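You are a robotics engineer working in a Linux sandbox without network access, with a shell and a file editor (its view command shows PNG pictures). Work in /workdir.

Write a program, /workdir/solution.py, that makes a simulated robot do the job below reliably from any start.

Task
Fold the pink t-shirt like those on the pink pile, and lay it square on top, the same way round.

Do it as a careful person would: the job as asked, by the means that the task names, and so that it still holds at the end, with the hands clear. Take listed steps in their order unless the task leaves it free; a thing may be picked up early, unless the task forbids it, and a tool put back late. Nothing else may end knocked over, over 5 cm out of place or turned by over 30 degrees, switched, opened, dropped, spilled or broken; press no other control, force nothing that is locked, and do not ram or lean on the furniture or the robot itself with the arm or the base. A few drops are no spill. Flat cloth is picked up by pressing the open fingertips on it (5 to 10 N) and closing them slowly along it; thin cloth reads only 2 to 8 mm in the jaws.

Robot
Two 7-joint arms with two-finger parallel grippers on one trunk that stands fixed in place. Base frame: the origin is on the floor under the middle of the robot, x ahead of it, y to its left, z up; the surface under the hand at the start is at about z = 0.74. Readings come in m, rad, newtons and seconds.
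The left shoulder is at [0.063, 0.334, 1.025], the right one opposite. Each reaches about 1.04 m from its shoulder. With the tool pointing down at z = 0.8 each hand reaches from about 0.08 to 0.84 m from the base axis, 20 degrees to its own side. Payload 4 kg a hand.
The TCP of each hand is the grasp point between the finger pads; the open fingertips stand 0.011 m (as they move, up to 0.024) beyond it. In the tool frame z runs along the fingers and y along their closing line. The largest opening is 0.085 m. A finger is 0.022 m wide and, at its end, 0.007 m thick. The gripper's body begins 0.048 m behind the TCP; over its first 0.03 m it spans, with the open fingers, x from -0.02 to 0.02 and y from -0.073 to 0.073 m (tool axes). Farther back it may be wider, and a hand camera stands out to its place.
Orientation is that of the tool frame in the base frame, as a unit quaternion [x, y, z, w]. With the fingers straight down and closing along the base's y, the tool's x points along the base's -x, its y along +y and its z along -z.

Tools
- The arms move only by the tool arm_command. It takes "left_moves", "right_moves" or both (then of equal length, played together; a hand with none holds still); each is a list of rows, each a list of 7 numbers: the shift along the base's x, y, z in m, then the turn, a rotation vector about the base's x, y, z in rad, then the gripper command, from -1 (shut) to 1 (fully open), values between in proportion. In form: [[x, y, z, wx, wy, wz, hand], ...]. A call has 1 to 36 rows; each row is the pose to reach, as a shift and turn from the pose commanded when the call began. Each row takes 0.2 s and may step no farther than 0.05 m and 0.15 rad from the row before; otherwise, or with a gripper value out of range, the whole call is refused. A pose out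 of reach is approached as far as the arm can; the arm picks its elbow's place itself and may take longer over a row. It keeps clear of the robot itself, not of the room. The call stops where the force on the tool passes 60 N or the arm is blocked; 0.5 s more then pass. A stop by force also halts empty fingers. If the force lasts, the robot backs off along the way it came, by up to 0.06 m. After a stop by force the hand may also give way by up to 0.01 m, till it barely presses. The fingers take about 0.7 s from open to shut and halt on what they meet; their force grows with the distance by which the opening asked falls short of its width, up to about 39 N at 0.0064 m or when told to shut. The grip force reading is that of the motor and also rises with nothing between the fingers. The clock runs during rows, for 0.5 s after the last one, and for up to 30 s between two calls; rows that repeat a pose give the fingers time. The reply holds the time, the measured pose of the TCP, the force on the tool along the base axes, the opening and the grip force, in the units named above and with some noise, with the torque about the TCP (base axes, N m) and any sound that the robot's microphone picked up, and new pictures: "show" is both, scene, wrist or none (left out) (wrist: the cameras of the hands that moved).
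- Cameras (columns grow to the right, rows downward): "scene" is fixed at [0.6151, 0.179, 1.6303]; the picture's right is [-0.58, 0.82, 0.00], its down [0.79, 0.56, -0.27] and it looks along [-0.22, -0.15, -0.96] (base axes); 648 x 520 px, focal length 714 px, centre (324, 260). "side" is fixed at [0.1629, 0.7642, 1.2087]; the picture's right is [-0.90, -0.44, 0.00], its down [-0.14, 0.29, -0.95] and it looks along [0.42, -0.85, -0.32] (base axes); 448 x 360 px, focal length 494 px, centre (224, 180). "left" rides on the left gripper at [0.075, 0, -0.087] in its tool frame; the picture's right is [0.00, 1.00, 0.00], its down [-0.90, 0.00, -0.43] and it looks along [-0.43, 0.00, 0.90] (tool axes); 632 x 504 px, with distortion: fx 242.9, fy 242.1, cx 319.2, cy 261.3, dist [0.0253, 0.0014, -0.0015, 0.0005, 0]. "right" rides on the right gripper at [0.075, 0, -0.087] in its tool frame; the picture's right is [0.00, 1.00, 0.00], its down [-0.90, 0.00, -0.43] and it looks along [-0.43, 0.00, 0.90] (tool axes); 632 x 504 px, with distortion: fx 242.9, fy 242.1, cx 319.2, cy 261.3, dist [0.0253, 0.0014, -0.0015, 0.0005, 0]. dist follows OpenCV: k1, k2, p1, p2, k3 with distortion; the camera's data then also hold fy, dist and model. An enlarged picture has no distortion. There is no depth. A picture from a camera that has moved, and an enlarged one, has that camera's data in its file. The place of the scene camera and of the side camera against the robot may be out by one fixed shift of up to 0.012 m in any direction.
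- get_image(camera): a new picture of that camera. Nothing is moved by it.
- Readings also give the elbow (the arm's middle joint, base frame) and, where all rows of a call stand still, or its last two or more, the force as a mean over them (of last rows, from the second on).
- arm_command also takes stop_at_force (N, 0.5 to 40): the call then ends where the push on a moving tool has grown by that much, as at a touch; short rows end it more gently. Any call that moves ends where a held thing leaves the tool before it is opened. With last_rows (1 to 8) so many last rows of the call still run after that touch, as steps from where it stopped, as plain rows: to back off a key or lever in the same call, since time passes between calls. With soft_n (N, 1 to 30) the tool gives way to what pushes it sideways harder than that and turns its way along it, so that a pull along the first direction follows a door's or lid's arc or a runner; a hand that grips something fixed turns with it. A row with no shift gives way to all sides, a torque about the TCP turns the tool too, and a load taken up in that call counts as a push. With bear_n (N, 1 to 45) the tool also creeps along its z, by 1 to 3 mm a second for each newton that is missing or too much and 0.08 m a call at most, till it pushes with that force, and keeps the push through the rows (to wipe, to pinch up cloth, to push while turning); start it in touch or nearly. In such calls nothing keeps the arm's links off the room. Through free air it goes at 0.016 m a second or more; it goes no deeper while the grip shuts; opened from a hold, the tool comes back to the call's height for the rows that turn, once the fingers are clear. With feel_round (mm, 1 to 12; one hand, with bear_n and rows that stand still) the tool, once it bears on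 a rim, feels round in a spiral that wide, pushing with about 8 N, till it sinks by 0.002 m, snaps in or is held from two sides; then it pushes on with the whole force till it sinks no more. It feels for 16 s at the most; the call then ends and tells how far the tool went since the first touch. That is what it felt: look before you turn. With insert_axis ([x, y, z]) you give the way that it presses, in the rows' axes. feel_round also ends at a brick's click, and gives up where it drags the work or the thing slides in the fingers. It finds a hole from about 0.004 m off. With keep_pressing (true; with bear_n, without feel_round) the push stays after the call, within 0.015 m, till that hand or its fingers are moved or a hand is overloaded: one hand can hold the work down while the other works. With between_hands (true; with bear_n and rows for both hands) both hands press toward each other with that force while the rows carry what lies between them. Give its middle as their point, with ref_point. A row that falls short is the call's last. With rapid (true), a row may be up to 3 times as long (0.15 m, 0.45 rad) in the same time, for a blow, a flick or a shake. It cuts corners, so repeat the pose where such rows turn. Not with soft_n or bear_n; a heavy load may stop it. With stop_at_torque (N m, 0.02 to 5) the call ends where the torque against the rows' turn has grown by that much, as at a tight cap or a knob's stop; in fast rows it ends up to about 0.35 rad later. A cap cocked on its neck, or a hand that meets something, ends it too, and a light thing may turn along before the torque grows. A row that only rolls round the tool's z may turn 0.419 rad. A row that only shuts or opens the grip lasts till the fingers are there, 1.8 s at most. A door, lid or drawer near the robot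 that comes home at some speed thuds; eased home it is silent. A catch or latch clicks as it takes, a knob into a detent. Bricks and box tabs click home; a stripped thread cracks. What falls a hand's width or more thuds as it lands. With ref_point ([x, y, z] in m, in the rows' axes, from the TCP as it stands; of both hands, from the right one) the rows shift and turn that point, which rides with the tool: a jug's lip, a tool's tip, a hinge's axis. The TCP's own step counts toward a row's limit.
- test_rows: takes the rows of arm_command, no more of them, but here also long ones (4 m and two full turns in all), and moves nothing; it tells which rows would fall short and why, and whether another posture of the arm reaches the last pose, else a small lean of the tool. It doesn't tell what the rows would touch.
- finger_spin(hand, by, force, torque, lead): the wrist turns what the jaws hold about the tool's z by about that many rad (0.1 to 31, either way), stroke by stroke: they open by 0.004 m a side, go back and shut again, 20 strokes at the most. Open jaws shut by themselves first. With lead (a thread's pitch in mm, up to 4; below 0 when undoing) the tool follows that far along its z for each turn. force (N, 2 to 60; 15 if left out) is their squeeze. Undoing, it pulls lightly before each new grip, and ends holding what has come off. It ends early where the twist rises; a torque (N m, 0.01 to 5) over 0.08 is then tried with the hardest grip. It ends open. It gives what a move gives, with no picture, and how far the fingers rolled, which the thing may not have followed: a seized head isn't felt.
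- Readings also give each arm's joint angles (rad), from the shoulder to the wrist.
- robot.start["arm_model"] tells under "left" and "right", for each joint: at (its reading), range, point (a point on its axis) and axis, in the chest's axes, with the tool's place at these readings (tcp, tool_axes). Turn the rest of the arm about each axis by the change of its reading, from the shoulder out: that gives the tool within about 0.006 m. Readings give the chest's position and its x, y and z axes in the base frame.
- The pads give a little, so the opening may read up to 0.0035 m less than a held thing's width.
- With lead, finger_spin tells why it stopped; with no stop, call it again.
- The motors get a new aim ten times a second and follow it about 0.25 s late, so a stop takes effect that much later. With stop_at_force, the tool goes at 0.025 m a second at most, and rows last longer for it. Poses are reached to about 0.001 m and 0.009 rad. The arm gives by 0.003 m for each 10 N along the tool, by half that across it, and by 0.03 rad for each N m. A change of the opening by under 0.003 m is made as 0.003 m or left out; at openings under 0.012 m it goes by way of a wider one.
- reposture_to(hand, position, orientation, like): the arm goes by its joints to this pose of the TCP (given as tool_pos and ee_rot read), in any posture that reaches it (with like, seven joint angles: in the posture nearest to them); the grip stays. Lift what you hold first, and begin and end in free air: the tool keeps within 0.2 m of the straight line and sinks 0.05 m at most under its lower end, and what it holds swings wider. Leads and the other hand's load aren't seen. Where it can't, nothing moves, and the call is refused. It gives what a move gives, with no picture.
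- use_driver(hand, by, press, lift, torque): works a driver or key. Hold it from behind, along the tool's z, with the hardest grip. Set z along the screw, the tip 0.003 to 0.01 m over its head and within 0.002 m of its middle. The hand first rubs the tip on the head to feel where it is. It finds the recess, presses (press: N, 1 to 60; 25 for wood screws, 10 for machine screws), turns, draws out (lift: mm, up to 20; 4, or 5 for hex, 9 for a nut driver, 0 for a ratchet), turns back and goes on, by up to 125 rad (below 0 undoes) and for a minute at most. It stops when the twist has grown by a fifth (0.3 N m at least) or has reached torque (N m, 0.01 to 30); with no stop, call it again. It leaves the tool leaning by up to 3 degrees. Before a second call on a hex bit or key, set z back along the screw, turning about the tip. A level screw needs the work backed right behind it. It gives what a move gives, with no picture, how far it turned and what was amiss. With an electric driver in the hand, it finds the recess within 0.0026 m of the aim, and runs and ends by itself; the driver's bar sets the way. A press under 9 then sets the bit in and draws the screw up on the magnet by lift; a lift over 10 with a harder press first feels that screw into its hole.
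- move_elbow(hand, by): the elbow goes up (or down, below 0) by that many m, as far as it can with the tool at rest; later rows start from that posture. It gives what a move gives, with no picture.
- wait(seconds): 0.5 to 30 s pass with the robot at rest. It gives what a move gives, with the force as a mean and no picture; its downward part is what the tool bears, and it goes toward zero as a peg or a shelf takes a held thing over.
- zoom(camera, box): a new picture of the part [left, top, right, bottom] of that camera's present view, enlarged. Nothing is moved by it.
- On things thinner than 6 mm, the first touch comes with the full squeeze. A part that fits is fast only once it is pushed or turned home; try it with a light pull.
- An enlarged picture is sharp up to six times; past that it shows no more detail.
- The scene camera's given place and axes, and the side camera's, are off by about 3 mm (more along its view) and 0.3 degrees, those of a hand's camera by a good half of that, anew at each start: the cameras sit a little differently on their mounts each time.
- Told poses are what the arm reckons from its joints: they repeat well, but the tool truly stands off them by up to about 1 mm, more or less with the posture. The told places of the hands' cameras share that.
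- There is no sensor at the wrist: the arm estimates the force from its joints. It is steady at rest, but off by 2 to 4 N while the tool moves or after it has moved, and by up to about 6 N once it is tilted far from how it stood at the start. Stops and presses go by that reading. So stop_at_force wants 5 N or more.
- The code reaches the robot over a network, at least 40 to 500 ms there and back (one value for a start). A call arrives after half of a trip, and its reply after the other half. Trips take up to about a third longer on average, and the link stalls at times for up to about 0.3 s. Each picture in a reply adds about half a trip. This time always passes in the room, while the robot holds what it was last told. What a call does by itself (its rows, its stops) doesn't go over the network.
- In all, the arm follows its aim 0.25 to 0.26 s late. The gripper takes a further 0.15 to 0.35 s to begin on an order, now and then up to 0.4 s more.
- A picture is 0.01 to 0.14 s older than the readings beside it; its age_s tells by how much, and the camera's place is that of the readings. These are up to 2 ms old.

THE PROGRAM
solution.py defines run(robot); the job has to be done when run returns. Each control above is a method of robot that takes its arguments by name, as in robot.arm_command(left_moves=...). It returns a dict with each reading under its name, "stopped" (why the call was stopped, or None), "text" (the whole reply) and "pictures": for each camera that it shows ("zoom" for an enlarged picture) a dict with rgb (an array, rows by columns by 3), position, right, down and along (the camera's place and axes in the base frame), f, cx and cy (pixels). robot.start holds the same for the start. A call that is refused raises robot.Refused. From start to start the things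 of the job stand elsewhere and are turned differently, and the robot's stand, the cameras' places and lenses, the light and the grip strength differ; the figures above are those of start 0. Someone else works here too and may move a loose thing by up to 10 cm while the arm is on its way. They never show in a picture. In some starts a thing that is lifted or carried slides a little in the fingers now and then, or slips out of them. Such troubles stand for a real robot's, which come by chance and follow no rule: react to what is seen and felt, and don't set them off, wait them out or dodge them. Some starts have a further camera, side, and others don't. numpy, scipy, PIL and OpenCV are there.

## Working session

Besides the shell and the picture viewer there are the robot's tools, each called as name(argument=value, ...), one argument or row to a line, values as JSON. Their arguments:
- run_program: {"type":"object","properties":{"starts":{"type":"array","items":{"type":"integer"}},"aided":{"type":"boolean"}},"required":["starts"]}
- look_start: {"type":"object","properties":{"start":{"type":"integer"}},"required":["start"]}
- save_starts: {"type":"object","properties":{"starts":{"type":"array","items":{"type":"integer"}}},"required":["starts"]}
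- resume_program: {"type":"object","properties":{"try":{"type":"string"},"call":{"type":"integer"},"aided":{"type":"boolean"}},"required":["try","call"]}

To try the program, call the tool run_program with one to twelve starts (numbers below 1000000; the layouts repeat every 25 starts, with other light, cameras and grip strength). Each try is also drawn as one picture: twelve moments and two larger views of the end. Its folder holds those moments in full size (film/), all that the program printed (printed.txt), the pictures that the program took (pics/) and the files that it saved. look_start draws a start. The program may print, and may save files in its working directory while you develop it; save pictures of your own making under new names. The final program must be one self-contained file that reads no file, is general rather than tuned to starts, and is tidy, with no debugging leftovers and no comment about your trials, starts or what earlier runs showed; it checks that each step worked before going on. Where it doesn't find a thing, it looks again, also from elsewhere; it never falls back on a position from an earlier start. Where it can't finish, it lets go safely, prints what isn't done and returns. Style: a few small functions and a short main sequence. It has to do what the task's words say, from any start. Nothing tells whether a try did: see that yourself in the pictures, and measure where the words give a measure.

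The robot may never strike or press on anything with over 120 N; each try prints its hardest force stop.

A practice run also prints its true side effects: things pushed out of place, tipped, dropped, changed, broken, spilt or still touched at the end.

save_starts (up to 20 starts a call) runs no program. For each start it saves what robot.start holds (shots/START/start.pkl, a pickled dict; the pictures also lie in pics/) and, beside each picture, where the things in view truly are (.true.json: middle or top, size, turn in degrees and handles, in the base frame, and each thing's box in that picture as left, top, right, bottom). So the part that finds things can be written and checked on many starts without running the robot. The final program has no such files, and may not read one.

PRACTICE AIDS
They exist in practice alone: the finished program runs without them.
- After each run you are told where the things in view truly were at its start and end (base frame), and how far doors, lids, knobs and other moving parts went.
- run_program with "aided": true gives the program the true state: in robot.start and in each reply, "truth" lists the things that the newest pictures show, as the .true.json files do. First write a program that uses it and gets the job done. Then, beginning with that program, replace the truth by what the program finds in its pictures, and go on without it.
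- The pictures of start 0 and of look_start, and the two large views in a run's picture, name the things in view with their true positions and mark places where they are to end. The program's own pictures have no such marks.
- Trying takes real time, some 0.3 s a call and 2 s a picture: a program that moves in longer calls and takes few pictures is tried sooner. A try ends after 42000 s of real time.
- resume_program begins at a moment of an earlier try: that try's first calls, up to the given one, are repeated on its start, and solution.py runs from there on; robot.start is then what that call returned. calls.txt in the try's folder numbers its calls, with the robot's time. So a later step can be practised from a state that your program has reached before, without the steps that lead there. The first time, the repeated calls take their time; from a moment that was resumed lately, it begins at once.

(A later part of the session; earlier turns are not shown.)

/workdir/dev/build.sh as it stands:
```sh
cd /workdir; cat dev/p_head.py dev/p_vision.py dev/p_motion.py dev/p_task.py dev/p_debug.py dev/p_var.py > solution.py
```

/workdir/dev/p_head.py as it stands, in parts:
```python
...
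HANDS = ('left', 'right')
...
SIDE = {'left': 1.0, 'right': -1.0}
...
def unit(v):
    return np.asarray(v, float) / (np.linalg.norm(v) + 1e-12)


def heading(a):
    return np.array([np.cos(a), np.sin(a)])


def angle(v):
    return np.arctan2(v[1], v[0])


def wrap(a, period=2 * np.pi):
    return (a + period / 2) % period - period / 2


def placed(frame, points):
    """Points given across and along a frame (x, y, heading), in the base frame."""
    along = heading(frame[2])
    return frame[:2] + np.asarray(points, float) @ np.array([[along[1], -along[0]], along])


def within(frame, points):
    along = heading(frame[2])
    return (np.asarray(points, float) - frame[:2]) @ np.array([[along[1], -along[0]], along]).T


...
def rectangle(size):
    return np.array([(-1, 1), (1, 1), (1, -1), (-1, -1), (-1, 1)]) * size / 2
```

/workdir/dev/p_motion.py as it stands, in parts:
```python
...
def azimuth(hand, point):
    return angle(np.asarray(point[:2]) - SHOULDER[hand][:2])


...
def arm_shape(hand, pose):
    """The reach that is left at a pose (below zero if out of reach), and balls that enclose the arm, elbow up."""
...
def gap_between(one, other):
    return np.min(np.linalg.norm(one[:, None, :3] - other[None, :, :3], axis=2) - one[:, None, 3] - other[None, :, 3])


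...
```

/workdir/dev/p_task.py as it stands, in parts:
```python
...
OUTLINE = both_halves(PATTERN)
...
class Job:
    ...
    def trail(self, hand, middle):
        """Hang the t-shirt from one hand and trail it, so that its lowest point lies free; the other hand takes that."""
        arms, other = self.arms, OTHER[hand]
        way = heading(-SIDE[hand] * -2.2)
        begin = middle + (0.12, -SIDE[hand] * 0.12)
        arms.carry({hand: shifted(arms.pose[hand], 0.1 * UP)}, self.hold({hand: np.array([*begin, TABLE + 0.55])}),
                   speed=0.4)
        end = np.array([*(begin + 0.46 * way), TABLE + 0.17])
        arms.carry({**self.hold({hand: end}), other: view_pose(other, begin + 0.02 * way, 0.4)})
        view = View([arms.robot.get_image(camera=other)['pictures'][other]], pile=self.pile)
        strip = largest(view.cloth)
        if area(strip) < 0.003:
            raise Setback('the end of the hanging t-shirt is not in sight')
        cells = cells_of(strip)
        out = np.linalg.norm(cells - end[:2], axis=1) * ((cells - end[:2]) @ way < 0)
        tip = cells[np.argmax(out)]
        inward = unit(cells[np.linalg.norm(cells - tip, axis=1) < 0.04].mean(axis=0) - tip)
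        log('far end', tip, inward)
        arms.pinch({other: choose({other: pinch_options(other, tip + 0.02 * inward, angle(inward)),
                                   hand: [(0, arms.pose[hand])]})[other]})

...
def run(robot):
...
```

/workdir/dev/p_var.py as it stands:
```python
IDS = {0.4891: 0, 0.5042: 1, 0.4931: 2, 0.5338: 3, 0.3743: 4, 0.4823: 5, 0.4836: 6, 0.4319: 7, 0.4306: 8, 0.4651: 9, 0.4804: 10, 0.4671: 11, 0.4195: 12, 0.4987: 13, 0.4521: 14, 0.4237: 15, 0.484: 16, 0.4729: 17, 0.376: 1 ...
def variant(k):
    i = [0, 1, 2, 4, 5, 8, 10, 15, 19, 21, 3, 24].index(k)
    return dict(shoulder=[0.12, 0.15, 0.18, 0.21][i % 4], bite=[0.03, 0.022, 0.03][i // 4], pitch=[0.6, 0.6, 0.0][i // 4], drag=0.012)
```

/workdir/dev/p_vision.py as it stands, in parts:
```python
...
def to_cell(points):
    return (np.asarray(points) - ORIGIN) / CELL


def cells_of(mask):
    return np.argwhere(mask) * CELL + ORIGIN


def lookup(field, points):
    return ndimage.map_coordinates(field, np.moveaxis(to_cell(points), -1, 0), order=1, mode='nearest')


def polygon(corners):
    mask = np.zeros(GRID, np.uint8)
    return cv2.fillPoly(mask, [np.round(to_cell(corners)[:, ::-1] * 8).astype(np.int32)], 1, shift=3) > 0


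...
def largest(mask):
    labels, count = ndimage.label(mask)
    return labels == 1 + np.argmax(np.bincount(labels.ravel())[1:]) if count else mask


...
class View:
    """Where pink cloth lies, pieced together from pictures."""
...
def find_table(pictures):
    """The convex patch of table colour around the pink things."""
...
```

```bash
cd /workdir && cat dev/t1.py dev/t2.py dev/geo.py dev/mont.py && python3 -c "
import pickle,json,glob
s=pickle.load(open('shots/0/start.pkl','rb'))
print([k for k in s]); print({k:v for k,v in s['pictures']['left'].items() if k!='rgb'})
print(open(glob.glob('shots/0/pics/*scene.true.json')[0]).read()[:1500])
"; ls runs | head -30
```

```text
import sys,time; sys.path.insert(0,'/workdir/dev')
from geo import loadpic, mont, pickle, json, glob
exec(open('/workdir/dev/p_head.py').read()+open('/workdir/dev/p_vision.py').read())
def show(pics,box,z=TABLE+0.005,scale=1.0):
    best=np.zeros(GRID); im=np.zeros(GRID+(3,),np.uint8)
    for p in pics:
        rgb,q=from_above(p,z); im[q>best]=rgb[q>best][:,::-1]; best=np.maximum(best,q)
    a=to_cell([box[0],box[2]]).astype(int); b=to_cell([box[1],box[3]]).astype(int); a=np.maximum(a,0); b=np.minimum(b,GRID)
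    im=cv2.resize(im[a[0]:b[0],a[1]:b[1]][::-1,::-1],None,fx=scale,fy=scale,interpolation=cv2.INTER_CUBIC if scale>1 else cv2.INTER_AREA)
    px=lambda P:np.round(((b-0.5-to_cell(P))*scale-0.5)[...,::-1]).astype(np.int32)
    return im,px
def line(im,px,P,c=(255,255,0)): cv2.polylines(im,[px(P)],False,c,1,cv2.LINE_AA)
def label(im,t): cv2.putText(im,str(t),(4,16),0,0.5,(0,255,255),1,cv2.LINE_AA)
from t1 import *
ims=[]
for s in range(25):
    S=pickle.load(open(f'shots/{s}/start.pkl','rb')); pics=[S['pictures'][c] for c in HANDS]
    T=[t for f in glob.glob(f'shots/{s}/pics/*.true.json') for t in json.load(open(f))['things']]
    im,px=show(pics,(0.15,1.1,-1.05,0.95),scale=0.38)
    t0=time.time()
    line(im,px,contour(find_table(pics)),(0,255,0))
    v=View(pics,0.77)
    try:
        f=find_pile(v); line(im,px,placed(f,rectangle(FOLDED))); line(im,px,placed(f,[(0,0),(0,.15)]))
        m=largest(v.cloth&~polygon(placed(f,rectangle(FOLDED+0.05))))
        P=protrusions(m)
        sl=[t for t in T if 'own_corners' in t][0]['own_corners'][2]
        print(s,np.round(f,2),[(round(a*1e4),round(np.linalg.norm(p-sl[:2]),2)) for a,p,_ in P],round(time.time()-t0,1))
        cv2.circle(im,px(P[0][1]),3,(255,0,0),-1)
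    except Setback as e: print(s,e)
    label(im,s); ims.append(im)
cv2.imwrite('tmp/a.png',mont(ims,5))
import sys; sys.path.insert(0,'/workdir/dev')
from mont import *
from base import project
def ortho(pic, x0=0.1,x1=1.2,y0=-1.1,y1=1.1,res=0.005,z=0.74):
    X,Y=np.meshgrid(np.arange(x1,x0,-res),np.arange(y1,y0,-res),indexing='ij')
    P=np.dstack([X,Y,np.full_like(X,z)])
    uv=project(pic,P).astype(np.float32)
    ok=((P-pic['position'])@pic['along'])>0.05
    im=cv2.remap(pic['rgb'],uv[...,0],uv[...,1],cv2.INTER_LINEAR)
    im[~ok]=0
    return im
def loadpic(f):
    p=json.load(open(f[:-4]+'.json'))
    p={k:(np.array(v) if isinstance(v,list) else v) for k,v in p.items()}
    p['rgb']=cv2.imread(f)[:,:,::-1].copy(); return p
import cv2, numpy as np, pickle, json, glob
def mont(ims, cols, size=None):
    if size: ims=[cv2.resize(i,size,interpolation=cv2.INTER_AREA) for i in ims]
    h=max(i.shape[0] for i in ims); w=max(i.shape[1] for i in ims)
    rows=(len(ims)+cols-1)//cols
    M=np.zeros((rows*h,cols*w,3),np.uint8)
    for k,i in enumerate(ims):
        if i.ndim==2: i=np.dstack([i]*3)
        M[k//cols*h:k//cols*h+i.shape[0],k%cols*w:k%cols*w+i.shape[1]]=i
    return M
['stopped', 'text', 'clock', 'left_tool_pos', 'left_ee_rot', 'left_force', 'left_torque', 'left_grip_width', 'left_grasp_force', 'left_joint angles', 'left_elbow', 'right_tool_pos', 'right_ee_rot', 'right_force', 'right_torque', 'right_grip_width', 'right_grasp_force', 'right_joint angles', 'right_elbow', 'chest position', 'chest axes', 'pictures', 'arm_model']
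{'position': array([0.4148, 0.3923, 1.1524]), 'right': array([-8.0e-04,  1.0e+00, -1.3e-03]), 'down': array([0.9033, 0.0012, 0.4291]), 'along': array([ 4.291e-01, -9.000e-04, -9.033e-01]), 'f': 242.9, 'cx': 319.2, 'cy': 261.3, 'fy': 242.1, 'dist': array([ 0.0253,  0.0014, -0.0015,  0.0005,  0.    ]), 'model': 'radial', 'age_s': 0.024}
{"time_s": 0.0, "things": [{"name": "pink t-shirt", "centre": [0.614, 0.156, 0.766], "corners": [[0.495, 0.206, 0.748], [0.589, 0.003, 0.756], [0.68, 0.099, 0.783], [0.671, 0.288, 0.742]], "top_z": 0.82, "own_corners": [[0.564, 0.162, 0.742], [0.624, 0.145, 0.767], [0.502, 0.214, 0.742], [0.61, 0.068, 0.741]], "lies_open": 0.2, "neck": [0.661, 0.273, 0.743], "box": [212, 358, 405, 520]}, {"name": "folded pink t-shirt", "centre": [0.54, -0.286, 0.771], "size": [0.215, 0.244, 0.021], "yaw": -95.0, "tilt": 0, "foot_top_z": [0.761, 0.781], "box": [0, 92, 168, 307]}]}
003_start0
004_start0
004_start1
004_start2
005_start0
005_start1
005_start15
005_start16
005_start2
005_start22
005_start24
005_start25
005_start26
005_start6
005_start8
005_start9
```

```bash
cd /workdir && cat > dev/mock.py <<'EOF'
"""Kinematic stand-in with drawn pictures: catches coding errors, unreachable poses and near collisions."""
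import pickle, numpy as np, json, glob, cv2, sys, time
from scipy.spatial.transform import Rotation as Rot
sys.path.insert(0, '/workdir'); import solution as M
PINK = (220, 110, 160)
class Mock:
    class Refused(Exception): pass
    def __init__(s, n):
        s.start = pickle.load(open(f'/workdir/shots/{n}/start.pkl', 'rb'))
        T = [t for f in glob.glob(f'/workdir/shots/{n}/pics/*.true.json') for t in json.load(open(f))['things']]
        p = [t for t in T if 'yaw' in t][0]; s.pile = np.array([*p['centre'][:2], np.radians(p['yaw'] + 90)])
        s.st = dict(s.start); pics = [s.start['pictures'][h] for h in M.HANDS]
        s.table = M.find_table(pics) | M.polygon(M.placed(s.pile, M.rectangle(M.FOLDED + 0.1)))
        s.shirt = M.largest(M.View(pics, pile=np.array([*s.pile, 0.781])).cloth); s.print = s.shirt & False
        s.shut = {h: False for h in M.HANDS}; s.stage = 0; s.worst = (1, 1); s.grab = {}; s.npic = 0
    def tip(s, h): return np.array(s.st[h + '_tool_pos']) + M.TIP * Rot.from_quat(s.st[h + '_ee_rot']).apply([0, 0, 1])
    def pose(s, p, R, w):
        z = R.apply([0, 0, 1]); l = M.unit(z[:2]) * np.arccos(np.clip(-z[2], -1, 1))
        yaw = M.angle((Rot.from_rotvec([-l[1], l[0], 0]) * R).apply([1, 0, 0]))
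        return np.r_[p + M.TIP * z, yaw, l, w]
    def arm_command(s, **kw):
        s.st = dict(s.st); k = 3 if kw.get('rapid') else 1; track = {}; s.st['stopped'] = None
        n = len(kw.get('left_moves') or kw.get('right_moves')); assert 1 <= n <= 36
        if 'stop_at_force' in kw and len(kw) > 2:
            n = n // 2 + 1; s.st['stopped'] = 'force'
        for h in M.HANDS:
            rows = (kw.get(h + '_moves') or [[0] * 6 + [-1 if s.shut[h] else s.st[h + '_grip_width'] / 0.0425 - 1]] * n)[:n]
            p0, r0 = np.array(s.st[h + '_tool_pos']), Rot.from_quat(s.st[h + '_ee_rot']); prev = np.zeros(7); track[h] = []
            q = list(s.st[h + '_joint angles']); last = s.pose(p0, r0, 0)
            for r in map(np.array, rows):
                assert np.linalg.norm(r[:3] - prev[:3]) <= 0.05 * k + 1e-9, 'step'
                assert (Rot.from_rotvec(r[3:6]) * Rot.from_rotvec(prev[3:6]).inv()).magnitude() <= 0.15 * k, 'turn'
                prev = r; R = Rot.from_rotvec(r[3:6]) * r0; P = s.pose(p0 + r[:3], R, (r[6] + 1) * 0.0425)
                q[6] -= M.SIDE[h] * M.wrap(P[3] - M.azimuth(h, P) - last[3] + M.azimuth(h, last)); last = P
                if abs(q[6]) > 2.75: print('   !! q7', h, round(q[6], 2))
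                track[h].append(M.arm_shape(h, P))
            s.st[h + '_tool_pos'] = list(p0 + r[:3]); s.st[h + '_ee_rot'] = list(R.as_quat()); s.st[h + '_grip_width'] = max(0.004, (r[6] + 1) * 0.0425)
            s.st[h + '_joint angles'] = q; s.st[h + '_elbow'] = [0, 0, 0]
            if r[6] < -0.99 and not s.shut[h]: s.grab[h] = s.tip(h)[:2]
            track[h + 'open'] = s.shut[h] and r[6] > -0.99; s.shut[h] = r[6] < -0.99
        slack = min(t[0] for h in M.HANDS for t in track[h]); gap = min(M.gap_between(a[1], b[1]) for a, b in zip(track['left'], track['right']))
        if slack < -0.005 or gap < 0.01: print('   !! stage', s.stage, 't', round(s.st['clock'], 1), 'slack', round(slack, 3), 'gap', round(gap, 3), np.round(s.tip('left'), 2), np.round(s.tip('right'), 2))
        if track['leftopen'] or track['rightopen']: s.released([h for h in M.HANDS if track[h + 'open']])
        s.st['clock'] += n * 0.2 + 0.8; s.before = getattr(s, 'now', None); s.now = (s.tip('left') + s.tip('right'))[:2] / 2
        if n > 3 and not s.st['stopped']: s.came = M.unit(s.now - s.before) if s.before is not None else None
        return s.st
    def released(s, hands):
        s.stage += 1; L, R = s.tip('left')[:2], s.tip('right')[:2]; mid = (L + R) / 2
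        if s.stage == 1:
            f = np.array([0, 0, 0.0]); a, b = np.array([0.255, -0.14]), np.array([-0.15, -0.46])
            f[2] = M.angle(R - L) - M.angle(M.placed(f, a) - M.placed(f, b)); f[:2] = R - M.placed(f, a)
            s.shirt = M.polygon(M.placed(f, np.vstack([M.OUTLINE[:1] * 0 + (-.165, -.475), M.OUTLINE[2:-3]]))); s.print = M.polygon(M.placed(f, M.rectangle(np.array([.1, .04])) + (0, -.12)))
        elif s.stage == 2:
            w = M.angle(L - R) + np.pi / 2
            if M.heading(w) @ s.came < 0: w += np.pi
            f = np.array([*(mid + 0.06 * M.heading(w)), w]); s.shirt = M.polygon(M.placed(f, M.OUTLINE)); s.print = s.print & False
        elif len(hands) == 2 or s.stage <= 5:
            g = np.mean([s.grab[h] for h in hands], axis=0); c = (g + mid) / 2; way = M.unit(mid - g)
            P = M.cells_of(s.shirt); d = (P - c) @ way; P = P - 2 * np.minimum(d, 0)[:, None] * way
            m = np.zeros(M.GRID, bool); m[tuple(np.round(M.to_cell(P)).astype(int).T)] = True; s.shirt = M.ndimage.binary_closing(m, iterations=2)
    def get_image(s, camera):
        R = Rot.from_quat(s.st[camera + '_ee_rot']); p = dict(s.start['pictures'][camera]); p['dist'] = np.zeros(5)
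        p['position'] = np.array(s.st[camera + '_tool_pos']) + R.apply([0.075, 0, -0.087])
        p['right'], p['down'], p['along'] = R.apply([[0, 1, 0], [-0.903, 0, -0.429], [-0.429, 0, 0.903]])
        v, u = np.indices((504, 632)); ray = ((u - p['cx']) / p['f'])[..., None] * p['right'] + ((v - p['cy']) / p['fy'])[..., None] * p['down'] + p['along']
        at = lambda z: (p['position'] + ray * ((z - p['position'][2]) / np.minimum(ray[..., 2], -1e-3))[..., None])[..., :2]
        rgb = np.full((504, 632, 3), 60, np.uint8); P = at(0.745); L = lambda m, P: M.lookup(m.astype(float), P) > 0.5
        rgb[L(s.table, P)] = (170, 150, 120); shirt = s.shirt
        held = [h for h in M.HANDS if s.shut[h]]
        if s.stage == 0 and held:
            t = s.tip(held[0])[:2]; w = M.SIDE[held[0]] * 2.2
            shirt = M.polygon(M.placed(np.array([*t, w]), np.array([(0, 0), (.06, -.3), (0, -.43), (-.06, -.3)])))
        rgb[L(shirt & ~s.print, P)] = PINK; rgb[L(s.print, P)] = 240; Q = M.within(s.pile, at(0.781))
        rgb[(abs(Q) < M.FOLDED / 2).all(axis=2)] = PINK
        rgb[((abs(Q - (0, -0.07)) < (0.06, 0.015)).all(axis=2) | (abs(Q - (0, -0.02)) < (0.02, 0.02)).all(axis=2))] = 240
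        s.npic += 1
        return {**s.st, 'pictures': {camera: {**p, 'rgb': rgb}}}
if __name__ == '__main__':
    for n in sys.argv[1:]:
        t = time.time(); m = Mock(int(n)); print('== start', n); M.run(m); print('   clock', round(m.st['clock']), 'stage', m.stage, 'pics', m.npic, 'cpu', round(time.time() - t))
EOF
sed -i 's/way = heading(-SIDE\[hand\] \* -2.2)/way = heading(SIDE[hand] * 2.2)/' dev/p_task.py && sh dev/build.sh && cd tmp && rm -f log.txt && python3 ../dev/mock.py 0 4; grep -v '^#' log.txt
```

```text
== start 0
   !! stage 2 t 55.0 slack 0.002 gap -0.016 [0.75 0.22 0.82] [0.46 0.3  0.82]
   !! stage 3 t 67.4 slack 0.072 gap 0.003 [ 0.43 -0.14  0.82] [ 0.75 -0.1   0.82]
   !! stage 5 t 89.2 slack -0.006 gap 0.051 [0.7  0.16 0.87] [ 0.7  -0.04  0.87]
   clock 93 stage 5 pics 17 cpu 6
== start 4
   !! stage 3 t 64.6 slack 0.016 gap -0.005 [ 0.49 -0.49  0.83] [ 0.78 -0.39  0.82]
   !! stage 3 t 66.8 slack 0.013 gap 0.006 [ 0.49 -0.49  0.75] [ 0.78 -0.39  0.75]
   clock 92 stage 5 pics 17 cpu 6
variant 0 {'shoulder': 0.12, 'bite': 0.03, 'pitch': 0.6, 'drag': 0.012}
pile [0.54, -0.286, -0.088, 0.78]
middle [0.52, 0.06] tip [0.654, 0.286] 1.563
far end [0.62, -0.036] [-0.536, 0.844]
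gap 0.516
collar [0.641, -0.085, -0.675] 0.002
front up True swapped False
plan (np.float64(2.1707477770475117), array([0.2825    , 0.06      , 3.14159265]))
flat [0.285, 0.062, 3.136] 0.004 False
side 1 [[0.268, -0.137], [0.25, -0.162], [0.125, -0.478], [0.169, -0.456]]
side -1 [[-0.241, -0.116], [-0.205, -0.141], [-0.125, -0.48], [-0.165, -0.458]]
variant 4 {'shoulder': 0.21, 'bite': 0.03, 'pitch': 0.6, 'drag': 0.012}
pile [0.616, -0.763, 0.173, 0.78]
middle [0.52, -0.3] tip [0.432, -0.426] 2.966
far end [0.62, -0.204] [-0.54, -0.842]
gap 0.515
collar [0.645, -0.445, -0.679] 0.001
front up True swapped False
plan (np.float64(3.281673763501821), array([ 0.2625    , -0.24      ,  3.14159265]))
flat [0.32, -0.239, 3.141] 0.002 False
side 1 [[0.267, -0.142], [0.25, -0.167], [0.125, -0.478], [0.168, -0.456]]
side -1 [[-0.268, -0.137], [-0.253, -0.162], [-0.125, -0.479], [-0.164, -0.457]]
```

```bash
cd /workdir && sed -i 's/\[(round(a\*1e4),round(np.linalg.norm(p-sl\[:2\]),2)) for a,p,_ in P\]/[float(round(np.linalg.norm(p-sl[:2]),2)) for p,_ in P]/; s/px(P\[0\]\[1\])/px(P[0][0])/' dev/t2.py && python3 dev/t2.py
```

```text
0 [ 0.54 -0.28  3.04] [0.01, 0.16, 0.08, 0.14] 0.5
1 [ 0.43 -0.41  0.35] [0.01, 0.16, 0.23] 0.5
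2 [ 0.62 -0.38  0.33] [0.01, 0.15, 0.23] 0.5
3 [ 0.47 -0.47 -0.01] [0.23, 0.09, 0.17] 0.5
4 [ 0.62 -0.76  0.16] [0.02, 0.22, 0.21] 0.5
5 the pile is not in sight
6 [ 0.54 -0.4  -0.28] [0.0, 0.17, 0.23, 0.21] 0.5
7 [ 0.46 -0.21 -0.27] [0.01, 0.16, 0.23] 0.5
8 the pile is not in sight
9 [ 0.51 -0.33  0.16] [0.01, 0.15, 0.23] 0.5
10 [ 0.45 -0.21  0.23] [0.01, 0.15, 0.23, 0.22] 0.6
11 [ 0.5  -0.2  -0.13] [0.01, 0.16, 0.23] 0.6
12 [ 0.54 -0.2   2.59] [0.01, 0.22, 0.22, 0.14, 0.22] 0.6
13 [ 0.54 -0.26 -0.14] [0.02, 0.22] 0.5
14 [ 0.58 -0.22 -0.31] [0.01, 0.23, 0.15] 0.5
15 [ 0.57 -0.34 -0.53] [0.01, 0.23, 0.14] 0.5
16 [ 0.53 -0.36  0.37] [0.0, 0.06, 0.21, 0.23, 0.16] 0.6
17 [ 0.5  -0.29  0.42] [0.01, 0.03, 0.16, 0.23] 0.5
18 the pile is not in sight
19 [ 0.52 -0.15  0.22] [0.01, 0.14, 0.22, 0.23] 0.6
20 [ 0.59 -0.22  0.43] [0.01, 0.22, 0.04, 0.16, 0.22] 0.6
21 [ 0.4  -0.79  0.15] [0.02, 0.22, 0.16, 0.21] 0.6
22 [ 0.6  -0.41  0.57] [0.01, 0.15, 0.05, 0.22, 0.21] 0.6
23 [ 0.52 -0.28 -0.  ] [0.01, 0.23, 0.23, 0.12] 0.6
24 [ 0.49 -0.34 -0.  ] [0.01, 0.23] 0.5
```

```bash
cd /workdir && cat > dev/t4.py <<'EOF'
from t1 import *
ims=[]
for s in range(25):
    S=pickle.load(open(f'shots/{s}/start.pkl','rb')); pics=[S['pictures'][c] for c in HANDS]
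    T=[t for f in glob.glob(f'shots/{s}/pics/*.true.json') for t in json.load(open(f))['things']]
    p=[t for t in T if 'yaw' in t][0]; h=[t for t in T if 'own_corners' in t][0]
    c=cells_of(find_table(pics))
    print(s,'table x',np.round([c[:,0].min(),c[:,0].max()],2),'y',np.round([c[:,1].min(),c[:,1].max()],2),'pile',p['centre'][:2],round(p['yaw']+90),'heap',h['centre'][:2])
EOF
python3 dev/t4.py
```

```text
0 table x [0.33 0.69] y [-0.54  0.75] pile [0.54, -0.286] -5 heap [0.614, 0.156]
1 table x [0.3  0.69] y [-0.65  0.64] pile [0.43, -0.408] 21 heap [0.459, -0.018]
2 table x [0.33 0.66] y [-0.69  0.6 ] pile [0.613, -0.384] 21 heap [0.589, 0.007]
3 table x [0.32 0.7 ] y [-0.79  0.5 ] pile [0.437, -0.472] -1 heap [0.362, -0.131]
4 table x [0.33 0.66] y [-1.08  0.14] pile [0.616, -0.763] 10 heap [0.528, -0.504]
5 table x [0.33 0.68] y [-0.65  0.65] pile [0.653, -0.251] -12 heap [0.615, -0.017]
6 table x [0.26 0.67] y [-0.64  0.65] pile [0.53, -0.4] -15 heap [0.469, 0.021]
7 table x [0.23 0.65] y [-0.49  0.79] pile [0.453, -0.207] -16 heap [0.409, 0.217]
8 table x [0.38 0.65] y [-0.7  0.6] pile [0.635, -0.353] -7 heap [0.595, 0.001]
9 table x [0.34 0.63] y [-0.64  0.64] pile [0.5, -0.332] 9 heap [0.489, 0.052]
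10 table x [0.23 0.65] y [-0.6   0.69] pile [0.449, -0.21] 14 heap [0.473, 0.129]
11 table x [0.22 0.66] y [-0.6   0.69] pile [0.499, -0.194] -12 heap [0.39, 0.095]
12 table x [0.23 0.63] y [-0.54  0.75] pile [0.539, -0.204] -28 heap [0.5, 0.079]
13 table x [0.28 0.71] y [-0.59  0.7 ] pile [0.534, -0.262] -9 heap [0.498, 0.027]
14 table x [0.28 0.67] y [-0.6  0.7] pile [0.579, -0.215] -17 heap [0.564, 0.124]
15 table x [0.33 0.69] y [-0.65  0.64] pile [0.57, -0.341] -30 heap [0.526, 0.03]
16 table x [0.28 0.69] y [-0.65  0.64] pile [0.533, -0.358] 21 heap [0.493, 0.054]
17 table x [0.23 0.66] y [-0.59  0.69] pile [0.502, -0.287] 24 heap [0.403, 0.048]Traceback (most recent call last):
  File "/workdir/dev/t4.py", line 6, in <module>
    p=[t for t in T if 'yaw' in t][0]; h=[t for t in T if 'own_corners' in t][0]
      ~~~~~~~~~~~~~~~~~~~~~~~~~~~~^^^
IndexError: list index out of range
```

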